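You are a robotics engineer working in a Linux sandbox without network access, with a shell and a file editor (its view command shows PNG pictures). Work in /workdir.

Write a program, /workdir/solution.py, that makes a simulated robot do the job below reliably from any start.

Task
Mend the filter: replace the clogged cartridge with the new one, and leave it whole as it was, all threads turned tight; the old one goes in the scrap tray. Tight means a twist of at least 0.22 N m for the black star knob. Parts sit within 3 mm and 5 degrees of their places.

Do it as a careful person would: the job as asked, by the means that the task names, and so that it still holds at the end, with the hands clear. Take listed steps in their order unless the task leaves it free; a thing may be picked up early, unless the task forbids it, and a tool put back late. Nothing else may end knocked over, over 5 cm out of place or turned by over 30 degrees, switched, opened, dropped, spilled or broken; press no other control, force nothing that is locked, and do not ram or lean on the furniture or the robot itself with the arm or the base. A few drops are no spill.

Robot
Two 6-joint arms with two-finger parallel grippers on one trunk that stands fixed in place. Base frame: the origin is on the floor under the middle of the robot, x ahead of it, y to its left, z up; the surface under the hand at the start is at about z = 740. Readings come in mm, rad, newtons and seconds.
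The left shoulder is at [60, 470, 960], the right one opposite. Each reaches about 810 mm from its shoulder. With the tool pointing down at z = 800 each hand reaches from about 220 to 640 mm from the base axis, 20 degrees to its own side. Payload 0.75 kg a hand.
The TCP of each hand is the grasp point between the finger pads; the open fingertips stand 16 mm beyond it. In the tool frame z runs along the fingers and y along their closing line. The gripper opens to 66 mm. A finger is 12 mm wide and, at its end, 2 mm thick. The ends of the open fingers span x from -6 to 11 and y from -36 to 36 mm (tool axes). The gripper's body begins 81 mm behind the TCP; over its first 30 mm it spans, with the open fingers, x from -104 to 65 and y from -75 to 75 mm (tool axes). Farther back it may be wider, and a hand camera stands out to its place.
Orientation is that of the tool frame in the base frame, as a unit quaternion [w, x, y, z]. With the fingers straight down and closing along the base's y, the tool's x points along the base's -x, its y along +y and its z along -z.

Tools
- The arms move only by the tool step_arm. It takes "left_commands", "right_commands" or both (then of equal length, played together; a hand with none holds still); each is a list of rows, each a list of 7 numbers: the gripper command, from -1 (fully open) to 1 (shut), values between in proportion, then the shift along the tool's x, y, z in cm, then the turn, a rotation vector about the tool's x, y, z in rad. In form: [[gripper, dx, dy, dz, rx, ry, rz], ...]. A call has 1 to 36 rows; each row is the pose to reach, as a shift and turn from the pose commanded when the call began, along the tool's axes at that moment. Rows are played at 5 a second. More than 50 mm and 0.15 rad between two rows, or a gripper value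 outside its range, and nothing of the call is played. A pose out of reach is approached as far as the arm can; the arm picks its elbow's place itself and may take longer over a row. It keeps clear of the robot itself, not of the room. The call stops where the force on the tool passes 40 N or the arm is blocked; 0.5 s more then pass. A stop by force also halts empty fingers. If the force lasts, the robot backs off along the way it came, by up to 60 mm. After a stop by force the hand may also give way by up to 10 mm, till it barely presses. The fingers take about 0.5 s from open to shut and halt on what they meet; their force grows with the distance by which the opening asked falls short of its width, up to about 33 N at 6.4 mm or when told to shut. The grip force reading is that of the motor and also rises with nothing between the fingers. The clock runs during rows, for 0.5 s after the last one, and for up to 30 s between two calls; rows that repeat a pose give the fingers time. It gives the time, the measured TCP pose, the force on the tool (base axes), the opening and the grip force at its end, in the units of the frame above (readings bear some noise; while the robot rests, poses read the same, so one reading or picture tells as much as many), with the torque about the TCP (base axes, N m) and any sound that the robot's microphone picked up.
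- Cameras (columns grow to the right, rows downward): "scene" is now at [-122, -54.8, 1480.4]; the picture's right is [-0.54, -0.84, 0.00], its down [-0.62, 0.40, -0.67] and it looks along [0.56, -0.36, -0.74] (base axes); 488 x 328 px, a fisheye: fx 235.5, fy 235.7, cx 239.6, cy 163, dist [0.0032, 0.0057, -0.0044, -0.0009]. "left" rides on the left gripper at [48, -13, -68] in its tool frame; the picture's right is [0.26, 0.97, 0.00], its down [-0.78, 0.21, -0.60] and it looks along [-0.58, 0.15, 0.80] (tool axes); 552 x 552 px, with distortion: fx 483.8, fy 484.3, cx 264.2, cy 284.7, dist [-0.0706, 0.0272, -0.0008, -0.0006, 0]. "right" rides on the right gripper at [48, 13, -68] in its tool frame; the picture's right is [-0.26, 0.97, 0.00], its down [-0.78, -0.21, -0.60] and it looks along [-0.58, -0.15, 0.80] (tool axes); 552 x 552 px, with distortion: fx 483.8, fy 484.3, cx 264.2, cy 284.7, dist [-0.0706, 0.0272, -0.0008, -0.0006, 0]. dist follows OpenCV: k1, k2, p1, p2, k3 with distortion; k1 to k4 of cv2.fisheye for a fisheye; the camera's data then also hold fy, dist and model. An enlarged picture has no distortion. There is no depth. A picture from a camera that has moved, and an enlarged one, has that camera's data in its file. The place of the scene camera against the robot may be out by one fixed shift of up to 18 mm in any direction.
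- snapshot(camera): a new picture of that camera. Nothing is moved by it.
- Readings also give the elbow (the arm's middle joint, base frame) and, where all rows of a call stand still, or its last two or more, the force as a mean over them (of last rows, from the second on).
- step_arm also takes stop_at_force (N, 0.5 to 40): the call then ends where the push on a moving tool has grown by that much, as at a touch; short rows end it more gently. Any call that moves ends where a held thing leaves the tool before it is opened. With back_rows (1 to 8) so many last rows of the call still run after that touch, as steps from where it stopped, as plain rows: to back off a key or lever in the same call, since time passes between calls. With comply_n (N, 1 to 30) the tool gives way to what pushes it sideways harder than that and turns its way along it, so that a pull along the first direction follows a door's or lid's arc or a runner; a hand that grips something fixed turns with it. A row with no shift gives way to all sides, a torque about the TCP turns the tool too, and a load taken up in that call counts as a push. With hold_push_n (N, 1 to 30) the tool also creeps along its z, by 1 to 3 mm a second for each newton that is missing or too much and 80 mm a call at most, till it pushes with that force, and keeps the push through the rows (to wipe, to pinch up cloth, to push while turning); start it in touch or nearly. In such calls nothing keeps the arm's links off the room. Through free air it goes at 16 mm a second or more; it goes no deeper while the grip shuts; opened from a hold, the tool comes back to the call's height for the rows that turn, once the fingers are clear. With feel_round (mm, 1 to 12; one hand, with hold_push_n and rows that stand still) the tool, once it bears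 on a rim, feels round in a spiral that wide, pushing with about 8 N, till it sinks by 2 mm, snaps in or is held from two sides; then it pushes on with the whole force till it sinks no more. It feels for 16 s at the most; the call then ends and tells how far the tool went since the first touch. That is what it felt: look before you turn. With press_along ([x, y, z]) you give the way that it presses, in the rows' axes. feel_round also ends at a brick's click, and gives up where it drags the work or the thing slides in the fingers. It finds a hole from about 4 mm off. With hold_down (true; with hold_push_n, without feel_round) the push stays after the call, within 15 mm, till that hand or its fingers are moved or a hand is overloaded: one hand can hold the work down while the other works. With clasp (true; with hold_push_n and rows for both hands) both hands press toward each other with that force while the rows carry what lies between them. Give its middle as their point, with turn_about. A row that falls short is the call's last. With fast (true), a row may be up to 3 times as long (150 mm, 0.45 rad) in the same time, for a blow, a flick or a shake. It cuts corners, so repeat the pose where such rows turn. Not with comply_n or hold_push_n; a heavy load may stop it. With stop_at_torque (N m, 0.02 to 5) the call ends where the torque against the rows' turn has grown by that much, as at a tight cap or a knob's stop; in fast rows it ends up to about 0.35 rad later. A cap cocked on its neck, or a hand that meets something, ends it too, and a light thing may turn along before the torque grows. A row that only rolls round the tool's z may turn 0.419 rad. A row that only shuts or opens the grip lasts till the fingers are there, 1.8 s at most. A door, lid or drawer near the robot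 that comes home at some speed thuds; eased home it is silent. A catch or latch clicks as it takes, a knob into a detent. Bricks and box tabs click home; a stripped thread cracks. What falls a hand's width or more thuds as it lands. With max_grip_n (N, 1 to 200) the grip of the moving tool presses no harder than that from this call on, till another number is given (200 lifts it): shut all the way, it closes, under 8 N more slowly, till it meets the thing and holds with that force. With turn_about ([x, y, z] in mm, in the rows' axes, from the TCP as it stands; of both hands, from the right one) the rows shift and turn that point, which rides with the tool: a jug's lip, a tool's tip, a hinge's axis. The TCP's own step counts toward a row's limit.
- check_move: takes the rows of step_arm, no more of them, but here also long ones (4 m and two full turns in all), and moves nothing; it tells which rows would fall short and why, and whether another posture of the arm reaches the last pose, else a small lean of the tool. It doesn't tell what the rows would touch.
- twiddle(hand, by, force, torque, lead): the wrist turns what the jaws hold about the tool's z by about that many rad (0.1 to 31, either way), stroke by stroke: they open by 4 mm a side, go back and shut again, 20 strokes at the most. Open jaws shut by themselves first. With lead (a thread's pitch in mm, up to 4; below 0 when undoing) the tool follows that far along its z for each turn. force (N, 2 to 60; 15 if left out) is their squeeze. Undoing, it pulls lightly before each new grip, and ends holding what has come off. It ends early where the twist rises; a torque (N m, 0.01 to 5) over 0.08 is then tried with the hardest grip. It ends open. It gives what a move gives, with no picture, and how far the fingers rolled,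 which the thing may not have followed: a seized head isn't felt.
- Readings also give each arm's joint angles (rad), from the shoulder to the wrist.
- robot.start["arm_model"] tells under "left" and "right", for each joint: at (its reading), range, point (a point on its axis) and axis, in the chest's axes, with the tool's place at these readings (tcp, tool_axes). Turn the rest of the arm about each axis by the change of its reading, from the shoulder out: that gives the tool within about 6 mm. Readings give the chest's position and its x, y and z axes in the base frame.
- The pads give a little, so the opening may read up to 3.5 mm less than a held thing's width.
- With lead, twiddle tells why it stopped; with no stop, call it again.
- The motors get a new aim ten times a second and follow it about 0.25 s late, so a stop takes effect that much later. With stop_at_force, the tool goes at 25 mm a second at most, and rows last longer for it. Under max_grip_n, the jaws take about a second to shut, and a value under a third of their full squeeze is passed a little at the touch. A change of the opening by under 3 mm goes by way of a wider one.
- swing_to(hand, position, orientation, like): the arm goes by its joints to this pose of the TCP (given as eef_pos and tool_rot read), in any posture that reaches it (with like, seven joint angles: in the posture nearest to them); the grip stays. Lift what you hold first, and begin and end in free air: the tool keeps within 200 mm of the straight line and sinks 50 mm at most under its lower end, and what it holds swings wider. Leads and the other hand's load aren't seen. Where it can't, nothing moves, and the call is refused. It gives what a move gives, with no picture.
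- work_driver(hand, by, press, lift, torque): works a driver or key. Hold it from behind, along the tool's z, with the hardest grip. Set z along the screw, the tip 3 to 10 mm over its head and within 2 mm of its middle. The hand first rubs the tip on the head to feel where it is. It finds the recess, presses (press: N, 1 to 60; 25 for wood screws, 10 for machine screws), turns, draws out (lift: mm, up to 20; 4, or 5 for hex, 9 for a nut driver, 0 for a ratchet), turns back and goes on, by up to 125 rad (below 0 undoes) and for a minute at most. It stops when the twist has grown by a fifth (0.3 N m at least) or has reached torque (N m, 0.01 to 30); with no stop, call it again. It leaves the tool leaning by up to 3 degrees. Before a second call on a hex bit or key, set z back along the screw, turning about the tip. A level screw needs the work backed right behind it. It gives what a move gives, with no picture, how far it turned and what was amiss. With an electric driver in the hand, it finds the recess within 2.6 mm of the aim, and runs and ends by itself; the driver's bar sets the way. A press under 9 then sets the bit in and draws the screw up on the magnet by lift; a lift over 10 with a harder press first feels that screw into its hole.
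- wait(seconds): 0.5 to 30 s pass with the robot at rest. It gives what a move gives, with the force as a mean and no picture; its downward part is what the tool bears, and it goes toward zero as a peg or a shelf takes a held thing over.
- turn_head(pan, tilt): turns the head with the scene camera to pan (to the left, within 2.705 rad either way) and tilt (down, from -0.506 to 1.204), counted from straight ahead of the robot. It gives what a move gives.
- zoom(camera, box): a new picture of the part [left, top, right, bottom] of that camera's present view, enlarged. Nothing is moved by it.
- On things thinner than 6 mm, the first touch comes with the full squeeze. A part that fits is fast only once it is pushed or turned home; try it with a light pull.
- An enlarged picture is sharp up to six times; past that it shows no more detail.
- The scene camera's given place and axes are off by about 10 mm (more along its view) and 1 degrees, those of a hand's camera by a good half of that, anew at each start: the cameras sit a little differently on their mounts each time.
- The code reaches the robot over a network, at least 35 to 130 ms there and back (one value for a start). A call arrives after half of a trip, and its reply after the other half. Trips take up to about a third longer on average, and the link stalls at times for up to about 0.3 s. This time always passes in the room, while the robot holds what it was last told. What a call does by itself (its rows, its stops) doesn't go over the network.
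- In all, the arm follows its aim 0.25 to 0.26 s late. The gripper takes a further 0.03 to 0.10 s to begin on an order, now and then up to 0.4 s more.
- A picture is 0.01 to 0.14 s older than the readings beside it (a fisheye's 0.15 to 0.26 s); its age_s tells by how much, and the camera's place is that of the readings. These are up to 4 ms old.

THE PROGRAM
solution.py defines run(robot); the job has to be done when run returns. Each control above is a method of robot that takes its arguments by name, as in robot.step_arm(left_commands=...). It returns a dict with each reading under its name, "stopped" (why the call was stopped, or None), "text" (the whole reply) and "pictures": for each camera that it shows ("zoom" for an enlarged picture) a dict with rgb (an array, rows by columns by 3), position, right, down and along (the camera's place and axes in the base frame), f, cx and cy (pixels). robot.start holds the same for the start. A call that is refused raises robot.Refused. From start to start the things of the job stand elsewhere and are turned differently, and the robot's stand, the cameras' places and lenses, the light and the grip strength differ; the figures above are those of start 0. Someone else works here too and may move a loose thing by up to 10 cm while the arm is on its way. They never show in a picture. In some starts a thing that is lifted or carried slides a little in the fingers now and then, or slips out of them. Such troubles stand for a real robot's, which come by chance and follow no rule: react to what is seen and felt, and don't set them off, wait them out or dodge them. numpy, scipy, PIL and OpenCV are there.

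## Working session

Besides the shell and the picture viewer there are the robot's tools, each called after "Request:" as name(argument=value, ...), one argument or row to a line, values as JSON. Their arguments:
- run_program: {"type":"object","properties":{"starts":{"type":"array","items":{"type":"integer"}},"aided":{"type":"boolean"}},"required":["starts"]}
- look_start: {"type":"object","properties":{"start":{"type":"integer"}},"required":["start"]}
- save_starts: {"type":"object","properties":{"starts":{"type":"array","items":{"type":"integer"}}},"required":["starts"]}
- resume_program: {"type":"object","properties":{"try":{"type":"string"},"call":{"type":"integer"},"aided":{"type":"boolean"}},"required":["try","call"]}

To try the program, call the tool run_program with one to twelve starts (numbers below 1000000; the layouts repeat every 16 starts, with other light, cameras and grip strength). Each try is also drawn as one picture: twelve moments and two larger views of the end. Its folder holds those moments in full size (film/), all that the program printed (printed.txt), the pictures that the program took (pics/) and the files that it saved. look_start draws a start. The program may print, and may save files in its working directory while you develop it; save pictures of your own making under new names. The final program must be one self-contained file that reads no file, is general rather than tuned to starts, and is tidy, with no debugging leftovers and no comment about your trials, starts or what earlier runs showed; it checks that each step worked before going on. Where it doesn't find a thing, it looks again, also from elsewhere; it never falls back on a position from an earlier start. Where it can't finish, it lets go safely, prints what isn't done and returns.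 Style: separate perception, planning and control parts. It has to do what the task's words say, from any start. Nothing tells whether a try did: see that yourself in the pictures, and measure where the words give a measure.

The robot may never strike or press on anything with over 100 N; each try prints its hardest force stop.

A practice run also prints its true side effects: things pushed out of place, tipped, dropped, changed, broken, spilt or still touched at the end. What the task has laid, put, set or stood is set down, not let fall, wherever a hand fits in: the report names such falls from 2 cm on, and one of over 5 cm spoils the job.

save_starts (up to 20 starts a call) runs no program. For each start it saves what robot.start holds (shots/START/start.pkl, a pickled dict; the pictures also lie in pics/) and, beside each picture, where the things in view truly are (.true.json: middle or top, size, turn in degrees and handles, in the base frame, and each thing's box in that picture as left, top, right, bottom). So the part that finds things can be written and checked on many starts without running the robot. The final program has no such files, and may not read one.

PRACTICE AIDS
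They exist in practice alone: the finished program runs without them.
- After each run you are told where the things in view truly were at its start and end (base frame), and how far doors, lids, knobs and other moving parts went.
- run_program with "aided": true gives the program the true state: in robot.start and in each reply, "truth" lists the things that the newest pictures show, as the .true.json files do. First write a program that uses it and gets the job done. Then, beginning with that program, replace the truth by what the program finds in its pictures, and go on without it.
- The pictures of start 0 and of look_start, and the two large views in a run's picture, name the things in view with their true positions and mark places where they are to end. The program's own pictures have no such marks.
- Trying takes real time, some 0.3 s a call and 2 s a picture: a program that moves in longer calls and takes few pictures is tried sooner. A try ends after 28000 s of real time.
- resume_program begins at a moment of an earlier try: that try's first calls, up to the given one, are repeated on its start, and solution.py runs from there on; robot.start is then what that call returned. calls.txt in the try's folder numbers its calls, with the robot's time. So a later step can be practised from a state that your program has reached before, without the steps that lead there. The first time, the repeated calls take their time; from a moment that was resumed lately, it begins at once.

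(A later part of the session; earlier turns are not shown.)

```bash
cd /workdir; cat src/g_job.py
```

```text
# =====================================================================================
# Control: the job
# =====================================================================================

THREAD_PITCH = 1.25
FINAL_TWIST = 0.45       # N m as read; the joint's friction takes about 0.05 of it
ATTEMPTS = 6


class Lost(Exception):
    """A thing is not where it was thought to be."""

    def __init__(self, thing, how):
        super().__init__(f"the {thing.name} {how}")
        self.thing = thing


class Job:
    def __init__(self, robot):
        self.robot = robot
        self.bench = Bench()
        self.arms = [Arm(robot, name) for name in SIDES]
        self.head = None
        self.busy = None          # the arm that is away from its rest

    # ---- getting about

    @staticmethod
    def rest_of(arm):
        return hand_pose((260, arm.side * 520, 1020), 0.0, pitch_of(arm.pose) if arm.held else 0.0)

    def check(self, arm):
        """After a move: is the part still held, and did the hand get through?"""
        part = arm.held
        if part and arm.width < 0.6 * part.width:
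            arm.held = None
            raise Lost(part, "slipped out of the fingers")
        if arm.stopped:
            raise Trouble(f"the {arm.name} hand was {arm.stopped}")

    def move(self, arm, *goals, **options):
        arm.move(*goals, **options)
        self.check(arm)

    def travel(self, arm, goal, opening=None):
        if self.busy is not arm:
            self.withdraw()
        self.busy = arm
        self.move(arm, *plan_route(self.bench, arm, goal), pace=40, opening=opening)

    def withdraw(self):
        if self.busy:
            self.travel(self.busy, self.rest_of(self.busy))
            self.busy = None

    # ---- looking

    def look(self, arm):
        """A picture from the hand. It also corrects the hand's pose, and that of a held part."""
        picture = arm.look()
        if arm.held:
            arm.see_grip(picture)
        landmark, itself = self.bench.landmark()
        arm.locate(picture, landmark, self.bench.things(*itself))
        if arm.held:
            arm.held.pose = arm.pose @ arm.grip
        return picture

    def spot(self, arm, part):
        """Look at a part that is not held and note where it is."""
        picture, others = self.look(arm), self.bench.things(part)
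        fitted = self.bench.is_fitted(part)
        doubt = spread(part.doubt, part.doubt, 2.5 if fitted else 1.5, 0.8, 0.8, 0.1 if part.is_round else part.doubt)
        if fitted:
            doubt = spread(0.8, 0.8, 2.5, 1, 1, 0.1 if part.is_round else 1)
        where, fit = sight(picture, part.shape, part.pose, doubt, others)
        if fit.merit() < 0.45:
            places = [] if fitted else strays(picture, part, others)[:3]
            found = (find_standing(picture, part, place, others) for place in places
                     if norm((place - part.pose[:3, 3])[:2]) < 130)
            where = next((where for where in found if where is not None), None)
            if where is None:
                raise Lost(part, "is not where it was")
        part.pose, part.doubt = standing(where[:2, 3], yaw_of(where), where[2, 3]), 2.5

    def take_overview(self):
        self.withdraw()
        self.bench.overview = self.head.view()
        self.bench.bare = table_mask(self.bench.overview)[0]
        return self.bench.overview

    def find(self, thing):
        """Search the table for a thing with the scene camera."""
        bench = self.bench
        for _ in range(3):
            overview = self.take_overview()
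            tray = find_tray(overview)
            if tray is not None:
                bench.tray.pose = tray
            if thing is bench.tray:
                if tray is not None:
                    return
                continue
            others = bench.things(thing)
            for place in strays(overview, thing, others)[:5]:
                where = find_standing(self.head.view(place, 130), thing, place, others)
                if where is not None:
                    thing.pose, thing.doubt = where, 8.0
                    return
        raise Trouble(f"the {thing.name} cannot be found")

    def survey(self):
        """Find the filter, the tray, the leaflet and the new cartridge, and calibrate both hands."""
        bench = self.bench
        for arm in self.arms:
            arm.swing(self.rest_of(arm))
        self.head = Head(self.robot)
        for place, half in (((420, 0, TABLE), 480), ((400, 0, TABLE), 300), ((420, 200, TABLE), 300),
                            ((420, -200, TABLE), 300)):
            seen = find_filter(self.head.view(place, half))
            if seen is not None:
                break
        else:
            raise Trouble("the filter cannot be found")
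        self.place_filter(standing(seen[:2, 3], yaw_of(seen)), seen)
        self.survey_surroundings()
        for arm in self.arms:
            self.calibrate(arm, anchor=arm is self.arms[0])
        self.survey_surroundings()
        self.find(bench.parts["new"])

    def place_filter(self, where, seen):
        """Note that the filter, which the scene camera shows at `seen`, truly stands at `where`."""
        bench = self.bench
        self.head.correction = where @ inv(seen) @ self.head.correction
        bench.housing.pose = where
        for key, part in bench.parts.items():
            if key != "new":
                part.pose = where @ shift(0, part.aside, KNOB_TIGHT if part.aside else part.seat)

    def survey_surroundings(self):
        bench = self.bench
        self.find(bench.tray)
        bench.leaflet.pose = find_leaflet(bench.overview, bench.things(bench.leaflet))

    def calibrate(self, arm, anchor):
        """Find the camera's place on the hand, then the hand's true pose. The anchor also fixes the filter's place."""
        bench = self.bench
        middle = bench.housing.pose[:3, 3]
        for ahead, aside in ((-20, 400), (-60, 330), (40, 440)):
            self.travel(arm, hand_pose(middle + (ahead, arm.side * aside, 185), 0.0, -15 * DEG))
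            views = []
            for opening in (40, OPEN):
                arm.set_opening(opening)
                views.append((Picture(self.robot.snapshot(camera=arm.name)["pictures"][arm.name]), arm.width))
            arm.mount, share = find_mount(views, NOMINAL_MOUNT[arm.name])
            if share > 0.6:
                break
        else:
            raise Trouble(f"the {arm.name} camera cannot make out its fingers")
        sightings = 0
        for ahead, aside, up, yaw in ((-60, 150, 220, 60), (0, 140, 185, 90), (-110, 110, 210, 40),
                                      (-20, 170, 230, 80), (-130, 60, 200, 25)):
            self.travel(arm, least_pitch(arm, middle + (ahead, arm.side * aside, up), -arm.side * yaw * DEG))
            landmark, itself = bench.landmark()
            loose = spread(20, 20, 0, 0, 0, 0) * (anchor and not sightings)
            seen = arm.locate(arm.look(), landmark, bench.things(*itself), loose)
            if seen is not None:
                if loose.any():
                    self.place_filter(standing(seen[:2, 3], yaw_of(landmark.pose)), landmark.pose)
                sightings += 1
                if sightings == 2:
                    return
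        raise Trouble(f"the {arm.name} camera cannot make out the filter")

    # ---- taking and leaving parts

    def approach(self, part, hold):
        """Bring the open fingers round the part."""
        arm = hold.arm

        def over(height):
            return hand_pose(part.pose[:3, 3] + UP * (part.grip + height), hold.facing, hold.pitch)

        for _ in range(3):
            self.travel(arm, over(HOVER), OPEN)
            self.spot(arm, part)
            if norm(gap(over(HOVER), arm.pose)[:2]) < 8:
                break
        self.move(arm, over(25), pace=10, opening=part.opening)
        self.move(arm, over(0), pace=7)
        self.centre_on(part, hold)

    def centre_on(self, part, hold):
        arm = hold.arm
        for _ in range(3):
            self.spot(arm, part)
            goal = hand_pose(part.pose[:3, 3] + UP * part.grip, hold.facing, hold.pitch)
            miss = norm(gap(goal, arm.pose)[:3])
            if miss > 7:
                raise Lost(part, "has been moved")
            if miss > 1.3:
                arm.settle(goal, 1.0, pace=4)
            if miss < 3:
                return

    def grasp(self, arm, part):
        arm.set_opening(0)
        if abs(arm.width - part.width) > 3.5:
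            arm.set_opening(part.opening)
            raise Lost(part, "was not gripped")
        grip = inv(arm.pose) @ part.pose
        arm.held, arm.grip = part, shift(y=-apply(grip, UP * part.grip)[1]) @ grip

    def draw_out(self, arm, part):
        """Lift straight up until the part is free of its guide."""
        rise = TABLE + part.entry + 6 - part.pose[2, 3] if self.bench.is_fitted(part) else 10
        self.move(arm, shift(z=rise) @ arm.pose, pace=6)

    def release(self, arm):
        part, arm.held = arm.held, None
        part.doubt = 3.0
        arm.set_opening(part.opening)
        self.move(arm, shift(z=25) @ arm.pose, pace=7)
        self.move(arm, shift(z=HOVER - 25) @ arm.pose, opening=OPEN)

    @staticmethod
    def hand_for(hold, offset):
        """The hand's pose at which the held part stands upright at this offset from its target."""
        arm = hold.arm
        yaw = yaw_of(hold.target)
        if arm.held.is_round:
            yaw = hold.last_facing - facing(inv(arm.grip))
        foot = hold.target[:3, 3] + offset
        return standing(foot, yaw, foot[2]) @ inv(arm.grip)

    def set_down(self, part, hold):
        arm, bench = hold.arm, self.bench
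        into_tray = hold.target[2, 3] > TABLE + 1
        self.travel(arm, self.hand_for(hold, UP * (75 if into_tray else 30)))
        picture = self.look(arm)
        if into_tray:
            where, fit = sight(picture, TRAY, bench.tray.pose, spread(6, 6, 1.5, 0.7, 0.7, 2.5), bench.things(bench.tray))
            if fit.merit() < 0.45:
                raise Lost(bench.tray, "is not where it was")
            bench.tray.pose = standing(where[:2, 3], yaw_of(where))
            hold.target = bench.tray.pose @ shift(z=TRAY_FLOOR)
        self.move(arm, self.hand_for(hold, UP * 25), self.hand_for(hold, UP * 8), pace=12)
        self.move(arm, self.hand_for(hold, UP * -1), pace=3, push=0.5)
        self.release(arm)
        part.pose = standing(part.pose[:2, 3], yaw_of(part.pose), hold.target[2, 3])
        self.spot(arm, part)

    def insert(self, part, hold):
        """Lower the part onto its guide; where it meets the guide's top instead, lift it and try beside."""
        arm = hold.arm
        depth = part.entry - part.seat

        def height():
            return part.pose[2, 3] - hold.target[2, 3]

        self.travel(arm, self.hand_for(hold, UP * (lift_over(self.bench, part, hold.target[:3, 3]) - 6)))
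        self.look(arm)
        arm.settle(self.hand_for(hold, UP * (depth + 18)), 1.5, pace=8)
        self.check(arm)
        tries = [np.zeros(3)] * 2 + [0.8 * part.play * ring * heading(k * 2.4) for ring in (1, 1.7) for k in range(6)]
        for offset in tries:
            self.look(arm)
            arm.settle(self.hand_for(hold, offset + UP * (depth + 4.5)), 0.35 * part.play, pace=5)
            self.check(arm)
            self.move(arm, self.hand_for(hold, offset + UP * (depth - 6)), pace=2, push=1.0)
            if height() < depth - 3.5:
                self.move(arm, self.hand_for(hold, UP * -1), pace=4, push=1.5)
                if height() < 2.5:
                    break
            self.move(arm, shift(z=depth + 12 - height()) @ arm.pose, pace=4)
        else:
            raise Trouble(f"the {part.name} does not go into its place")
        self.release(arm)
        part.pose = self.bench.seat_of(part) @ spin(0 if part.is_round else np.pi * round(yaw_of(inv(hold.target) @ part.pose) / np.pi))
        self.spot(arm, part)
        if abs(height()) > 3:
            raise Lost(part, "is not seated")

    def bring(self, part, destination):
        """Bring a part "aside", into the "tray" or into the "filter", whatever happens to it on the way."""
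        bench = self.bench
        targets = {"aside": lambda arm: spots_aside(bench, part, [arm.shoulder]),
                   "between": lambda arm: spots_aside(bench, part, [each.shoulder for each in self.arms]),
                   "tray": lambda arm: [(0, bench.tray.pose @ shift(z=TRAY_FLOOR))],
                   "filter": lambda arm: [(0, bench.seat_of(part))]}
        for _ in range(ATTEMPTS):
            try:
                leg = destination
                hold = plan_carry(bench, self.arms, part, targets[leg])
                if not np.isfinite(hold.cost):
                    leg = "between"
                    hold = plan_carry(bench, self.arms, part, targets[leg])
                if not np.isfinite(hold.cost):
                    raise Trouble(f"no hand can get at the {part.name}")
                if hold.arm.held is not part:
                    self.approach(part, hold)
                    self.grasp(hold.arm, part)
                    self.draw_out(hold.arm, part)
                (self.insert if leg == "filter" else self.set_down)(part, hold)
                if leg == destination:
                    return
            except Lost as lost:
                print(f"Looking again: {lost}.")
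                self.find(lost.thing)
        raise Trouble(f"the {part.name} keeps getting away")

    # ---- knobs

    def turning_hold(self, knob):
        hold = plan_turning(self.bench, self.arms, knob)
        if not np.isfinite(hold.cost):
            raise Trouble(f"no hand can turn the {knob.name}")
        self.approach(knob, hold)
        return hold

    def to_stroke_start(self, knob, hold, way):
        """Centre the open fingers on the knob, turned back for a stroke; gives the pose halfway through it."""
        grasp = self.bench.seat_of(knob)[:3, 3] * [1, 1, 0] + UP * (knob.pose[2, 3] + knob.grip)
        hold.arm.settle(hand_pose(grasp, hold.facing + way * STROKE / 2, hold.pitch), 1.3, pace=5)
        self.check(hold.arm)
        return hand_pose(grasp, hold.facing, hold.pitch)

    def turn_knob(self, knob, hold, count, way, **options):
        """Make so many strokes and look how high the knob then stands; tells whether its twist stopped them."""
        arm = hold.arm
        arm.strokes(self.to_stroke_start(knob, hold, way), count, way, THREAD_PITCH, knob.opening - 4, **options)
        stopped = bool(arm.stopped)
        if stopped:
            arm.set_opening(knob.opening - 4)
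        knob.pose[2, 3] = np.clip(arm.pose[2, 3] - knob.grip, TABLE + KNOB_TIGHT, TABLE + knob.seat)
        self.spot(arm, knob)
        return stopped

    def unscrew(self, knob):
        """Undo the knob and lift it off its stud."""
        hold = self.turning_hold(knob)
        arm = hold.arm
        per_stroke = THREAD_PITCH * STROKE / (2 * np.pi)
        for _ in range(10):
            strokes = int((TABLE + knob.seat - knob.pose[2, 3]) / per_stroke) + 6
            self.turn_knob(knob, hold, int(np.clip(strokes, 5, 15)), -1)
            if strokes > 15 or knob.pose[2, 3] < TABLE + knob.seat - 0.8:
                continue
            self.move(arm, hand_pose(knob.pose[:3, 3] + UP * knob.grip, hold.facing, hold.pitch), pace=5)
            self.grasp(arm, knob)
            start = arm.pose
            self.move(arm, shift(z=6) @ start, pace=2, push=-1.0)
            if arm.pose[2, 3] - start[2, 3] > 4:
                self.move(arm, shift(z=20) @ start, pace=4)
                return
            self.move(arm, start, pace=3)
            arm.held = None
            arm.set_opening(knob.opening)
        raise Trouble(f"the {knob.name} does not come off")

    def tighten(self, knob, hold):
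        """Turn in small steps until the twist is felt; gives the twist that was reached."""
        arm = hold.arm
        self.to_stroke_start(knob, hold, 1)
        arm.set_opening(0)
        felt = 0.0
        for _ in range(int(STROKE / 0.04)):
            felt = max(felt, arm.twist_on(0.04))
            if felt >= FINAL_TWIST:
                break
        arm.set_opening(knob.opening - 4)
        return felt

    def screw(self, knob):
        """Turn a knob that sits on its stud down until it is tight."""
        hold = self.turning_hold(knob)
        for _ in range(12):
            stopped = self.turn_knob(knob, hold, 15, 1, stop_at_torque=0.2)
            if stopped and knob.pose[2, 3] < TABLE + KNOB_TIGHT + 1.2 and self.tighten(knob, hold) >= FINAL_TWIST:
                self.move(hold.arm, hand_pose(hold.arm.pose[:3, 3], hold.facing, hold.pitch), pace=5)
                self.move(hold.arm, shift(z=HOVER) @ hold.arm.pose, pace=8)
                return
        raise Trouble(f"the {knob.name} does not get tight")

    # ---- the whole job

    def take_off(self, knob):
        try:
            self.unscrew(knob)
        except Lost as lost:
            print(f"Looking again: {lost}.")
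            self.find(knob)
            return
        self.bring(knob, "aside")

    def steps(self):
        parts = self.bench.parts
        knobs = [parts["left knob"], parts["right knob"]]
        inner = [parts["hood"], parts["spring"], parts["plate"]]
        return [("look over the table", self.survey, ()),
                *((f"take off the {knob.name}", self.take_off, (knob,)) for knob in knobs),
                *((f"take out the {part.name}", self.bring, (part, "aside")) for part in inner),
                ("put the clogged cartridge in the scrap tray", self.bring, (parts["old"], "tray")),
                *((f"fit the {part.name}", self.bring, (part, "filter")) for part in [parts["new"], *inner[::-1]]),
                *(step for knob in knobs[::-1] for step in ((f"fit the {knob.name}", self.bring, (knob, "filter")),
                                                            (f"tighten the {knob.name}", self.screw, (knob,)))),
                ("clear the hands", self.withdraw, ())]

    def let_go(self):
        """Set down what is held and take the hands away, as far as that can be done."""
        for arm in self.arms:
            try:
                if arm.held:
                    self.bring(arm.held, "aside")
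                if self.busy is arm:
                    arm.set_opening(max(arm.opening, arm.width + 10 if arm.width < 56 else OPEN))
                    self.withdraw()
            except (Trouble, Lost, self.robot.Refused) as trouble:
                print(f"The {arm.name} hand stays where it is: {trouble}.")


def run(robot):
    job = Job(robot)
    steps = job.steps()
    for index, (_, step, arguments) in enumerate(steps):
        try:
            step(*arguments)
        except (Trouble, Lost, robot.Refused) as trouble:
            print(f"Stopped: {trouble}.")
            job.let_go()
            print("Not done: " + "; ".join(name for name, _, _ in steps[index:]) + ".")
            return
    print("The filter is mended, and the clogged cartridge is in the scrap tray.")
```

```bash
cd /workdir; cat dbg.py trace.py; ls runs | tail -12; ls runs/023_*0 | head -30
```

```text
import pickle, time, traceback
np.set_printoptions(precision=1,suppress=True,linewidth=200)
DD=np.r_[1,1,1,57.3,57.3,57.3]
def overlay(pic,items,name,k=1):
    im=cv2.resize((255*(pic.rgb[:,:,::-1]/255.)**0.7).astype(np.uint8),None,fx=k,fy=k,interpolation=cv2.INTER_CUBIC)
    for shape,where in items:
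        others=[(s,inv(pic.camera)@w) for s,w in items if w is not where]
        if len(shape.curves):
          for u in visible_edges(pic,shape,inv(pic.camera)@where,others)[1]: cv2.circle(im,tuple(np.round(((u+.5)*k-.5)*16).astype(int)),14,(0,255,255),-1,cv2.LINE_AA,4)
    cv2.imwrite(name if name.endswith('jpg') else name+'.png',im)
def unkeep(f):
    d=pickle.load(open(f,'rb')); p=Picture.__new__(Picture); p.__dict__.update(d); p._nearness=None
    p.tones=cv2.GaussianBlur(np.sqrt(p.rgb.astype(np.float32)/255+0.004),(0,0),0.8); return p

# ---- tracing (development only)
class Spy:
    """counts calls, remembers the truth"""
    def __init__(s,r,n=0): s.r=r; s.start=r.start; s.Refused=r.Refused; s.n=n; s.truth={}; s.clock=0; s.last=[]
    def __getattr__(s,name):
        f=getattr(s.r,name)
        def g(**k):
            try: out=f(**k)
            finally: s.n+=1
            s.clock=out.get('clock',s.clock)
            if 'truth' in out: s.last=out['truth']
            if out.get('stopped'): L('   STOP',out['stopped'][:110])
            for l in out.get('text','').split('\n'):
                if any(w in l.lower() for w in('sound','thud','crack','click')): L('   HEARD',l[:150])
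            return out
        return g
_print=print
def L(*a):
    with open('log.txt','a') as f: _print('%4d %4.0f'%(SPY.n,SPY.clock),*a,file=f)
    if a[0] in('FAILED','DONE','   HEARD','SAYS'): _print(SPY.n,*a)
def print(*a): L('SAYS',*a)
TN={'clogged cartridge':'clogged cartridge','new cartridge':'cartridge','pressure plate':'pressure plate','spring':'filter spring','hood':'filter hood','left knob':'black star knob','right knob':'black star knob','scrap tray':'scrap tray'}
def terr(part):
    """estimate minus truth (frame offset removed by the filter's first place)"""
    c=[t for t in SPY.last if t['name']==TN.get(part.name) and 'centre' in t]
    if not c or part.pose is None: return ''
    m=apply(part.pose,UP*getattr(part,'height',30)/2)-OFF; t=min(c,key=lambda t:norm(m-t['centre']))
    return 'err %s tilt %s'%(m-t['centre'],t['tilt'])
OFF=np.zeros(3); JOB=None; FITS=[]
def wrapm(cls,name,after=None,before=None):
    f=getattr(cls,name)
    def g(self,*a,**k):
        if before: before(self,*a,**k)
        r=f(self,*a,**k)
        if after: after(r,self,*a,**k)
        return r
    setattr(cls,name,g)
_search=search
def search(*a,**k):
    f=_search(*a,**k); FITS.append(f); return f
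def fs(): 
    s=' '.join('%.2f/%d/%.0f'%(f.share,f.count,f.surprise) for f in FITS[-5:]); FITS.clear(); return s
def save_pic(p,arm=None):
    d={a:b for a,b in p.__dict__.items() if a not in('tones','_nearness','rgb','covered')}
    d['things']=[(t.name,t.pose) for t in JOB.bench.things()]; d['truth']=SPY.last; d['png']=cv2.imencode('.jpg',p.rgb,[1,97])[1]; d['off']=OFF
    if arm: d.update(mount=arm.mount,width=arm.width,hand=arm.pose,held=arm.held and arm.held.name)
    pickle.dump(d,open('p%04d.pkl'%SPY.n,'wb'))
def _look(r,arm): global PIC,P0; PIC=r; P0=arm.pose
wrapm(Arm,'look',_look)
def _loc(r,arm,p,*a,**k):
    save_pic(p,arm)
    if r is not None or arm.held: L('   loc',fs(),gap(arm.pose,P0)*DD if r is not None else '-')
wrapm(Arm,'locate',_loc)
def _sg0(arm,p): global G0; G0=arm.grip
wrapm(Arm,'see_grip',lambda r,arm,p:L('   grip',fs(),adjoint(G0)@untwist(inv(G0)@arm.grip)*DD,'w',arm.width,terr(arm.held)),_sg0)
wrapm(Job,'spot',lambda r,j,arm,part:L('   spot',part.name,fs(),part.pose[:3,3]-[0,0,TABLE],'hand',(arm.pose[:3,3]-part.pose[:3,3]-UP*part.grip),terr(part)))
wrapm(Head,'view',lambda r,h,*a:save_pic(r))
wrapm(Job,'find',lambda r,j,t:L('  found',t.name,fs(),t.pose[:3,3],terr(t)))
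wrapm(Job,'grasp',lambda r,j,arm,p:L('  grasped',arm.width))
wrapm(Job,'tighten',lambda r,j,k,h:L('  twist',r,[(t['yaw'],t['foot_top_z'][0]) for t in SPY.last if 'knob' in t['name']]))
def hs(h): return '%s cost %.1f pitch %.0f facing %.0f'%(h.arm.name,h.cost,h.pitch/DEG,h.facing/DEG)+('' if h.target is None else ' -> %s %.0f'%(h.target[:3,3],h.last_facing/DEG))
wrapm(Job,'approach',None,lambda j,p,h:L('  approach',p.name,hs(h)))
wrapm(Job,'set_down',None,lambda j,p,h:L('  set down',hs(h)))
def _mv(r,j,arm,*g,**k):
    if k.get('push'): L('   push',k['push'],'miss',gap(arm.pose,g[-1])[:3],'F',arm.force,arm.held and terr(arm.held))
wrapm(Job,'move',_mv)
def _st(r,arm,goal,tol,**k):
    if arm.held or norm(gap(arm.pose,goal)[:3])>2.5: L('   settle',gap(arm.pose,goal)[:3],arm.held and terr(arm.held))
wrapm(Arm,'settle',_st)
def _pf(r,j,where,seen):
    global OFF
    t=[t for t in SPY.start.get('truth',[]) if t['name']=='filter hood']
    if t: OFF=(where[:3,3]-t[0]['centre'])*[1,1,0]
    L('  filter',where[:3,3],'yaw %.1f'%(yaw_of(where)/DEG),'off',OFF)
wrapm(Job,'place_filter',_pf)
_fm=find_mount
def find_mount(v,n):
    m,s=_fm(v,n); L('  mount %.2f'%s,untwist(inv(n)@m)*DD); return m,s
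class Pk(pickle.Pickler):
    def persistent_id(s,o):
        if o is SPY: return 'robot'
        for n in 'HOUSING HOOD KNOB SPRING PLATE CARTRIDGE TRAY LEAFLET ROBOT_PLATE'.split():
            if o is globals()[n]: return n
    def reducer_override(s,o):
        if type(o).__name__ in('Job','Bench','Arm','Head','Thing','Part','Kinematics','ErrorField','Picture') and not isinstance(o,type):
            d=dict(o.__dict__); d.pop('reply',None)
            if 'tones' in d: d['tones']=d['_nearness']=None; d['covered']=d['covered'][:1,:1]; d['rgb']=None
            if d.get('bare') is not None: d['bare']=np.packbits(d['bare'])
            return getattr,(__import__('types').SimpleNamespace(x=__import__('types').SimpleNamespace(_c=type(o).__name__)),'x'),d
        return NotImplemented
def revive(o,memo):
    if type(o).__name__=='SimpleNamespace':
        if id(o) not in memo:
            c=globals()[o._c]; n=memo[id(o)]=c.__new__(c)
            n.__dict__.update({k:revive(v,memo) for k,v in o.__dict__.items() if k!='_c'})
            if o._c=='Picture': n.covered=np.zeros(n.size[::-1],bool)
            if o._c=='Bench' and n.bare is not None: n.bare=np.unpackbits(n.bare)[:n.overview.size.prod()].reshape(n.overview.size[::-1])>0
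        return memo[id(o)]
    if isinstance(o,list): return [revive(v,memo) for v in o]
    if isinstance(o,dict): return {k:revive(v,memo) for k,v in o.items()}
    return o
class Up(pickle.Unpickler):
    def persistent_load(s,i): return SPY if i=='robot' else globals()[i]
STOP_AT=99
def run(robot):
    global SPY,JOB,OFF
    SPY=Spy(robot); first=0
    if 'ST' in globals():
        import io,zlib
        first,SPY.n,OFF,JOB=Up(io.BytesIO(zlib.decompress(ST))).load(); JOB=revive(JOB,{})
        fresh=filter_parts()
        for k,p in JOB.bench.parts.items(): p.__dict__.update({a:b for a,b in fresh[k].__dict__.items() if a not in('pose','doubt') and (a in('grip','width','opening','play','entry','seat') or a not in p.__dict__)})
        if 'patch' in globals(): patch(JOB)
    else: JOB=Job(SPY)
    steps=JOB.steps()
    for i,(name,step,args) in list(enumerate(steps))[first:STOP_AT]:
        Pk(open('st%02d_%d.st'%(i,SPY.n),'wb')).dump((i,SPY.n,OFF,JOB)); L('STEP',i,name)
        try: step(*args)
        except Exception as e:
            L('FAILED',i,name,repr(e),fs()); print(''.join(traceback.format_exc().splitlines(True)[-7:])) if not isinstance(e,(Trouble,Lost)) else 0; return
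    L('DONE')
020_start2
021_start2
022_start2
022_start4
023_start0
023_start1
023_start11
023_start13
023_start2
023_start3
023_start4
023_start6
calls.txt
film
film.png
log.txt
p0005.pkl
p0006.pkl
p0013.pkl
p0015.pkl
p0023.pkl
p0025.pkl
p0027.pkl
p0028.pkl
p0029.pkl
p0031.pkl
p0034.pkl
p0038.pkl
p0051.pkl
p0062.pkl
p0076.pkl
p0085.pkl
p0091.pkl
p0097.pkl
p0100.pkl
p0103.pkl
p0110.pkl
p0116.pkl
p0121.pkl
p0126.pkl
p0132.pkl
p0138.pkl
```

```bash
cd /workdir; cat runs/023_start0/log.txt | cut -c1-190 | head -150
```

```text
   0    0 STEP 0 look over the table
   5    6   filter [372.4 -68.6 740. ] yaw 0.8 off [ 7.4 11.4 -0. ]
   6    6   found scrap tray 0.88/410/4 [447.5 182.3 740. ] 
  11   12   mount 1.00 [-0.2 -2.9  9.7  0.1  0.1 -0.2]
  13   16    loc 0.77/349/1 [ 3.3 -0.6  0.1 -0.5 -1.  -2.8]
  13   16   filter [371.  -76.2 740. ] yaw 0.8 off [ 6.   3.8 -0. ]
  15   20    loc 0.90/278/4 [-0.5  1.5 -0.8 -0.1 -0.4  0.2]
  21   30   mount 1.00 [-1.5 -8.2  3.4  0.1 -0.4  0.7]
  23   34    loc 0.77/310/1 [ 7.6  1.   2.   0.   0.9 -0.7]
  25   38    loc 0.84/291/1 [ 0.   0.1 -0.4  0.2  0.2  0. ]
  27   43   found scrap tray  [447.4 174.3 740. ] 
  29   43   found new cartridge 0.90/133/1 [ 344.  -253.8  740. ] err [ 1.  -1.6  0.5] tilt 0
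  29   43 STEP 1 take off the left knob
  29   43   approach left knob left cost 3.4 pitch 10 facing -82
  31   50    loc 0.77/195/4 [ 2.1 -0.5  0.2  0.  -0.  -0.1]
  31   50    spot left knob 0.83/36/1 [370.1 -17.6  78.9] hand [ 2.2  0.7 42.3] err [-0.9  0.6  0.4] tilt 0
  34   54    loc 0.69/96/1 [-0.   0.3 -0.1 -0.1 -0.  -0. ]
  34   54    spot left knob 0.81/36/1 [369.9 -17.3  78.8] hand [-0.   0.7 -6.4] err [-1.1  1.   0.3] tilt 0
  38   59    loc 0.69/113/2 [-0.  -0.   0.1 -0.   0.  -0. ]
  38   59    spot left knob 0.78/36/0 [369.9 -17.   78.9] hand [-0.5 -0.2  1.7] err [-1.1  1.2  0.4] tilt 0
  51  143    loc 0.75/97/1 [ 0.1 -0.1 -0.3  0.   0.   0. ]
  51  143    spot left knob 0.81/36/0 [370.3 -17.3  80.8] hand [-0.1 -0.7 -0.8] err [-0.7  1.   0.3] tilt 0
  62  223    loc 0.74/97/0 [-0.  -0.1 -0.   0.  -0.  -0. ]
  62  223    spot left knob 0.78/36/1 [370.4 -17.3  83.1] hand [ 0.1 -0.9 -1.1] err [-0.6  0.9  0.6] tilt 0
  76  307    loc 0.78/103/1 [ 0. -0. -0. -0. -0. -0.]
  76  307    spot left knob 0.78/36/1 [370.3 -17.4  85.4] hand [-0.7  0.6 -2.6] err [-0.7  0.9 -0.1] tilt 0
  85  346    loc 0.75/101/1 [ 0. -0. -0. -0. -0. -0.]
  85  346    spot left knob 0.72/36/1 [370.5 -17.3  86. ] hand [-0.7  1.2 -2.1] err [-0.5  0.9  0.5] tilt 0
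  87  349   grasped 36.0
  88  352    push -1.0 miss [-0.6 -0.1 -1.5] F [ 0.  -0.8 -1. ] err [-0.3  0.8 -1. ] tilt 0
  89  354   set down left cost 2.7 pitch 9 facing -83 -> [300. 100. 740.] -68
  91  357    grip 0.72/36/0 0.72/36/0 [ 0.2 -0.  -0.6  0.1 -0.2 -0.1] w 35.6 err [-2.6 -0.6 -0.1] tilt 1
  91  357    loc 0.95/95/2 [-0.   0.  -0.4  0.  -0.2  0. ]
  93  362    push 0.5 miss [ 0.8 -0.2  0.9] F [ 0.3  0.9 -0.6] err [-2.2 -1.  -0.6] tilt 1
  97  367    loc 0.86/198/3 [ 0.1  0.3 -0.3 -0.  -0.  -0. ]
  97  367    spot left knob 0.83/36/0 [300.6 100.3  -0.2] hand [-0.8  0.4 40.9] err [-2.4 -0.4 -0.7] tilt 0
  97  367 STEP 2 take off the right knob
  97  367   approach right knob right cost 1.6 pitch 0 facing 90
 100  377    loc 0.81/243/3 [ 0.1  1.   0.8 -0.   0.1  0.1]
 100  377    spot right knob 0.97/36/1 [ 371.7 -134.7   79. ] hand [ 1.2  2.4 48.3] err [ 0.7 -0.4  0.5] tilt 0
 103  381    loc 0.69/160/1 [ 0.1 -0.  -0.1  0.  -0.   0. ]
 103  381    spot right knob 0.86/36/0 [ 371.6 -134.6   78.5] hand [-0.6 -1.2  0.3] err [ 0.6 -0.4 -0. ] tilt 0
 110  420    loc 0.72/121/2 [-0.1  0.1 -0.3 -0.  -0.   0. ]
 110  420    spot right knob 1.00/36/0 [ 371.7 -134.4   80.5] hand [0.1 0.3 0.8] err [ 0.7 -0.2 -0. ] tilt 0
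 116  458    loc 0.72/120/1 [-0.1  0.1 -0.   0.  -0.   0. ]
 116  458    spot right knob 1.00/36/0 [ 371.8 -134.4   82.5] hand [ 0.7 -0.   0.7] err [ 0.8 -0.2  0. ] tilt 0
 121  492    loc 0.73/122/1 [ 0. -0. -0. -0.  0. -0.]
 121  492    spot right knob 1.00/36/0 [ 371.7 -134.3   84.5] hand [0.2 0.3 0.5] err [ 0.7 -0.   0. ] tilt 0
 126  520    loc 0.74/125/1 [-0. -0. -0. -0.  0. -0.]
 126  520    spot right knob 1.00/36/0 [ 372.1 -134.2   85.4] hand [0.4 0.  1.1] err [ 1.1  0.  -0.1] tilt 0
 128  524   grasped 37.2
 129  526    push -1.0 miss [ 0.2  0.5 -0.6] F [-1.7 -1.4 -1.7] err [ 0.3  0.5 -0.8] tilt 0
 130  528   set down right cost 2.2 pitch -0 facing 90 -> [ 460. -260.  740.] 60
 132  532    grip 1.00/36/0 1.00/36/0 [ 0.2 -0.1 -0.4  0.  -0.2  0. ] w 37.2 err [ 2.   0.4 -0.1] tilt 0
 132  532    loc 0.00/0/0 -
 134  537    push 0.5 miss [0.8 0.5 1.6] F [ 0.   0.6 -1.1] err [ 1.8  0.7 -0.9] tilt 0
 138  542    spot right knob 0.00/0/0 1.00/36/0 [ 460.5 -260.1   -0.1] hand [ 1.4  0.7 43.7] err [ 2.5  0.2 -0.6] tilt 0
 138  542 STEP 3 take out the hood
 138  542   approach hood right cost 2.7 pitch 0 facing 7 -> [ 380. -420.  740.] 7
 140  547    loc 0.86/202/1 [0.6 0.3 0.3 0.1 0.3 0. ]
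 140  547    spot hood 0.93/114/0 [371.1 -76.3  69.9] hand [-0.1 -1.  45.7] err [ 0.1 -0.1 -0.1] tilt 0
 143  552    loc 0.85/184/0 [-0.   0.  -0.1 -0.  -0.  -0. ]
 143  552    spot hood 0.94/103/0 [371.1 -76.2  70. ] hand [-0.9 -0.4 -1.7] err [0.1 0.  0. ] tilt 0
 147  558   grasped 23.1
 148  561   set down right cost 2.7 pitch 0 facing 7 -> [ 380. -420.  740.] 7
 150  565    grip 0.97/116/0 0.96/116/0 [-0.1 -0.   0.2  0.1  0.4  0.1] w 23.1 err [ 3.  -0.8  0.3] tilt 0
 150  565    loc 0.00/0/0 -
 152  569    push 0.5 miss [-0.9 -1.   0.8] F [-3.  -0.2 -2.6] err [ 3.1 -0.8 -0.2] tilt 0
 156  575    spot hood 0.00/0/0 0.95/126/0 [ 379.4 -421.1   -0.2] hand [ 2.7 -0.6 44.1] err [ 3.4 -0.9 -0.2] tilt 0
 156  575 STEP 4 take out the spring
 156  575   approach spring right cost 4.6 pitch 0 facing 52 -> [ 260. -200.  740.] 82
 158  580    loc 0.73/156/2 [-0.3  0.3 -0.1  0.1 -0.  -0. ]
 158  580    spot spring 0.66/79/2 [371.3 -75.8 104.6] hand [-0.6 -1.3 45. ] err [ 0.3  0.4 -0.4] tilt 0
 161  585    loc 0.82/106/2 [-0.   0.1  0.1 -0.  -0.   0. ]
 161  585    spot spring 0.70/79/1 [371.4 -75.3 105.4] hand [ 0.3 -1.8 -2. ] err [0.4 0.9 0.4] tilt 0
 164  590   grasped 21.2
 165  592   set down right cost 4.6 pitch 0 facing 52 -> [ 260. -200.  740.] 82
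 167  595    grip 0.56/45/2 0.64/45/1 [-1.2  0.   1.5  0.2 -0.1  0. ] w 21.2 err [ 1.5  1.3 -1.1] tilt 0
 167  595    loc 0.97/38/0 -
 169  600    push 0.5 miss [2.3 2.  2.7] F [ 0.6 -0.2 -0.5] err [ 1.4  1.4 -1.3] tilt 1
 173  605    loc 0.91/119/3 [-0.4 -0.9 -0.   0.   0.1  0.1]
 173  605    spot spring 0.59/79/4 [ 262.6 -199.2   -2.2] hand [ 1.8  0.4 52.9] err [ 1.6  0.1 -2.2] tilt 0
 173  605 STEP 5 take out the pressure plate
 173  605   approach pressure plate right cost 3.8 pitch 0 facing 52 -> [ 500. -400.  740.] -30
 175  610    loc 0.73/153/1 [ 0.  0.  0.  0. -0.  0.]
 175  610    spot pressure plate 0.83/58/0 [370.9 -75.9  93.3] hand [ 0.9  0.7 45.8] err [-0.1  0.3  0.3] tilt 0
 178  614    loc 0.70/105/1 [ 0.  0. -0. -0. -0.  0.]
 178  614    spot pressure plate 0.77/44/0 [370.8 -76.   93.3] hand [-0.2 -1.8 -1. ] err [-0.2  0.2  0.3] tilt 0
 181  619   grasped 14.5
 182  621   set down right cost 3.8 pitch 0 facing 52 -> [ 500. -400.  740.] -30
 184  626    grip 0.84/43/0 0.84/43/0 [-0.3 -0.   0.4  0.2 -0.3  0. ] w 14.5 err [ 4.4  0.9 -0.1] tilt 0
 184  626    loc 0.00/0/0 -
 186  630    push 0.5 miss [ 0.3 -0.7  0.7] F [-1.2  0.1  2.3] err [ 3.3  0.5 -0.3] tilt 0
 190  636    spot pressure plate 0.00/0/0 0.87/75/0 [ 500.2 -400.7   -0.1] hand [ 1.1 -1.8 42.9] err [ 3.1  0.5 -0.1] tilt 0
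 190  636 STEP 6 put the clogged cartridge in the scrap tray
 190  636   approach clogged cartridge left cost 2.6 pitch 25 facing -60 -> [447.4 174.4 744. ] -38
 193  645    loc 0.79/56/1 [ 0.2 -0.2 -0.1 -0.  -0.   0. ]
 193  645    spot clogged cartridge 0.86/70/2 [370.  -76.   17.3] hand [ 0.9  0.3 48.3] err [-1.   0.2  1.8] tilt 0
 196  650    loc 0.67/55/4 [-0.1 -0.6 -0.3  0.1 -0.1  0. ]
 196  650    spot clogged cartridge 0.69/90/1 [369.9 -76.8  16.4] hand [-0.5  2.1 -2. ] err [-1.1 -0.6  0.9] tilt 0
 198  653   grasped 48.1
 199  656   set down left cost 2.6 pitch 25 facing -60 -> [447.4 174.4 744. ] -38
 201  660    grip 0.90/77/0 0.87/76/0 [ 0.5 -0.2 -0.7  0.1  0.1 -0.3] w 48.1 err [-4.9  2.7  0. ] tilt 0
 201  660    loc 0.00/0/0 -
 203  665    push 0.5 miss [-1.3  0.9  0.7] F [-0.3 -0.3 -1.5] err [-5.4  2.2 -0.8] tilt 0
 207  670    spot clogged cartridge 0.56/32/0 0.00/0/0 0.78/78/0 [445.4 177.4   3.6] hand [ 2.4  1.2 43. ] err [-4.6  2.6  0.1] tilt 0
 207  670 STEP 7 fit the new cartridge
 207  670   approach new cartridge right cost 1.0 pitch 0 facing 38 -> [371.  -76.2 756. ] 52
 210  679    loc 0.92/86/2 [ 0.3 -0.  -0.2 -0.   0.  -0.1]
 210  679    spot new cartridge 0.67/123/0 [ 344.9 -253.5    0.3] hand [ 2.9 -0.5 47.3] err [ 1.9 -1.3  0.8] tilt 0
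 213  684    spot new cartridge 0.95/41/1 0.61/122/0 [ 344.9 -253.1   -0.3] hand [2.  0.1 1.7] err [ 1.9 -0.9  0.2] tilt 0
 218  693   grasped 47.0
 221  698    grip 0.66/99/1 0.58/100/0 [ 0.3  0.2 -0.8  0.1  0.3  0. ] w 47.0 err [-1.2 -1.1  0.9] tilt 1
 221  698    loc 0.73/119/2 [-0.1 -0.   0.  -0.   0.   0. ]
 222  701    settle [-0.7 -1.1 -1.4] err [-0.9 -0.4  1.1] tilt 0
 223  701    grip 0.66/99/0 0.66/99/0 [ 0.1  0.  -0.1  0.   0.1  0. ] w 46.9 err [-2.  -1.5  1.2] tilt 0
 223  701    loc 0.81/105/3 [-0.1  0.   0.  -0.   0.  -0. ]
 225  705    settle [ 0.2  0.5 -0.2] err [-0.8 -0.5  0.8] tilt 0
 226  707    push 1.0 miss [-1.1 -0.7 -1.4] F [-1.9 -2.8 -1.6] err [-1.2  0.2  1.1] tilt 0
 227  711    push 1.5 miss [ 0.  -0.2  1.5] F [-1.   1.4  9. ] err [-0.9 -0.2  0. ] tilt 0
 231  716    loc 0.77/130/3 [ 0.1 -0.   0.   0.  -0.  -0. ]
 231  716    spot new cartridge 0.81/86/1 [370.8 -76.7  16.3] hand [ 1.2  0.4 43.6] err [-1.2 -0.5  0.8] tilt 0
 231  716 STEP 8 fit the pressure plate
 231  716   approach pressure plate right cost 1.1 pitch 0 facing -30 -> [371.  -76.2 833. ] 52
 233  721    spot pressure plate 0.00/0/0 0.81/75/0 [ 500.8 -400.6   -0.2] hand [ 1.4 -1.4 46.1] err [ 3.8  0.6 -0.2] tilt 0
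 236  725    spot pressure plate 0.00/0/0 0.79/58/0 [ 500.7 -400.5   -0.4] hand [-0.7 -1.3 -1. ] err [ 3.7  0.8 -0.4] tilt 0
 239  730   grasped 14.6
 242  737    grip 0.91/44/0 0.91/44/0 [-0.2  0.  -0.2 -0.3  0.  -0. ] w 14.6 err [-0.2 -0.3  0.4] tilt 1
 242  737    loc 0.76/114/0 [-0.  0.  0.  0. -0.  0.]
 243  739    settle [ 0.6  0.4 -1.1] err [-0.4  0.4 -0.1] tilt 1
 244  739    grip 0.89/44/0 0.89/44/0 [ 0.   0.  -0.1 -0.1  0.1 -0. ] w 14.6 err [-0.4  0.3  0. ] tilt 1
 244  739    loc 0.76/108/1 [-0.  0.  0. -0. -0.  0.]
 245  741    settle [ 0.1  0.4 -1.1] err [-0.9  0.4 -0.6] tilt 1
 246  744    push 1.0 miss [-0.4 -0.9 -1.3] F [-0.7 -0.6 -1.6] err [-0.5  0.  -0.2] tilt 1
 247  745    push 1.5 miss [-0.6 -0.5  0.9] F [-0.9 -0.5  1.8] err [-0.6  0.6 -0.1] tilt 0
 251  750    loc 0.77/158/1 [ 0. -0. -0. -0. -0. -0.]
 251  750    spot pressure plate 0.83/58/2 [370.4 -76.9  93.5] hand [-0.9 -1.7 45.3] err [-0.6  0.3  0.5] tilt 0
 251  750 STEP 9 fit the spring
 251  750   approach spring right cost 3.0 pitch 0 facing 82 -> [371.  -76.2 845. ] 52
 253  754    loc 0.96/91/1 [ 0.  -0.1 -0.1  0.   0.  -0. ]
 253  754    spot spring 0.52/79/0 [ 262.6 -198.6   -3.2] hand [ 0.2 -2.8 46.2] err [ 1.6  0.6 -3.2] tilt 0
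 256  759    spot spring 0.89/18/0 0.59/79/1 [ 263.  -198.2   -2.6] hand [-0.2 -1.6  1.6] err [ 2.   1.  -2.6] tilt 0
 259  763   grasped 21.1
 262  769    grip 0.69/42/1 0.71/42/1 [ 0.3 -0.4 -1.   0.1  0.5 -0. ] w 21.1 err [ 1.5  1.7 -1.4] tilt 1
 262  769    loc 0.82/112/1 [-0. -0.  0. -0. -0.  0.]
 264  772    settle [0.9 0.8 0.3] err [ 0.9  1.9 -1.8] tilt 1
 265  772    grip 0.69/42/0 0.69/42/0 [ 0.1  0.1 -0.1  0.  -0.   0. ] w 21.1 err [ 0.8  1.8 -1.6] tilt 1
 265  772    loc 0.76/108/0 [ 0.  0. -0.  0. -0. -0.]
 269  780    settle [-0.7 -1.8 -1.4] err [ 1.2  2.2 -1.9] tilt 1
 270  782    push 1.0 miss [ 0.3 -0.2 -2.2] F [ 0.7  0.9 -1.5] err [ 1.2  1.7 -2.2] tilt 1
```

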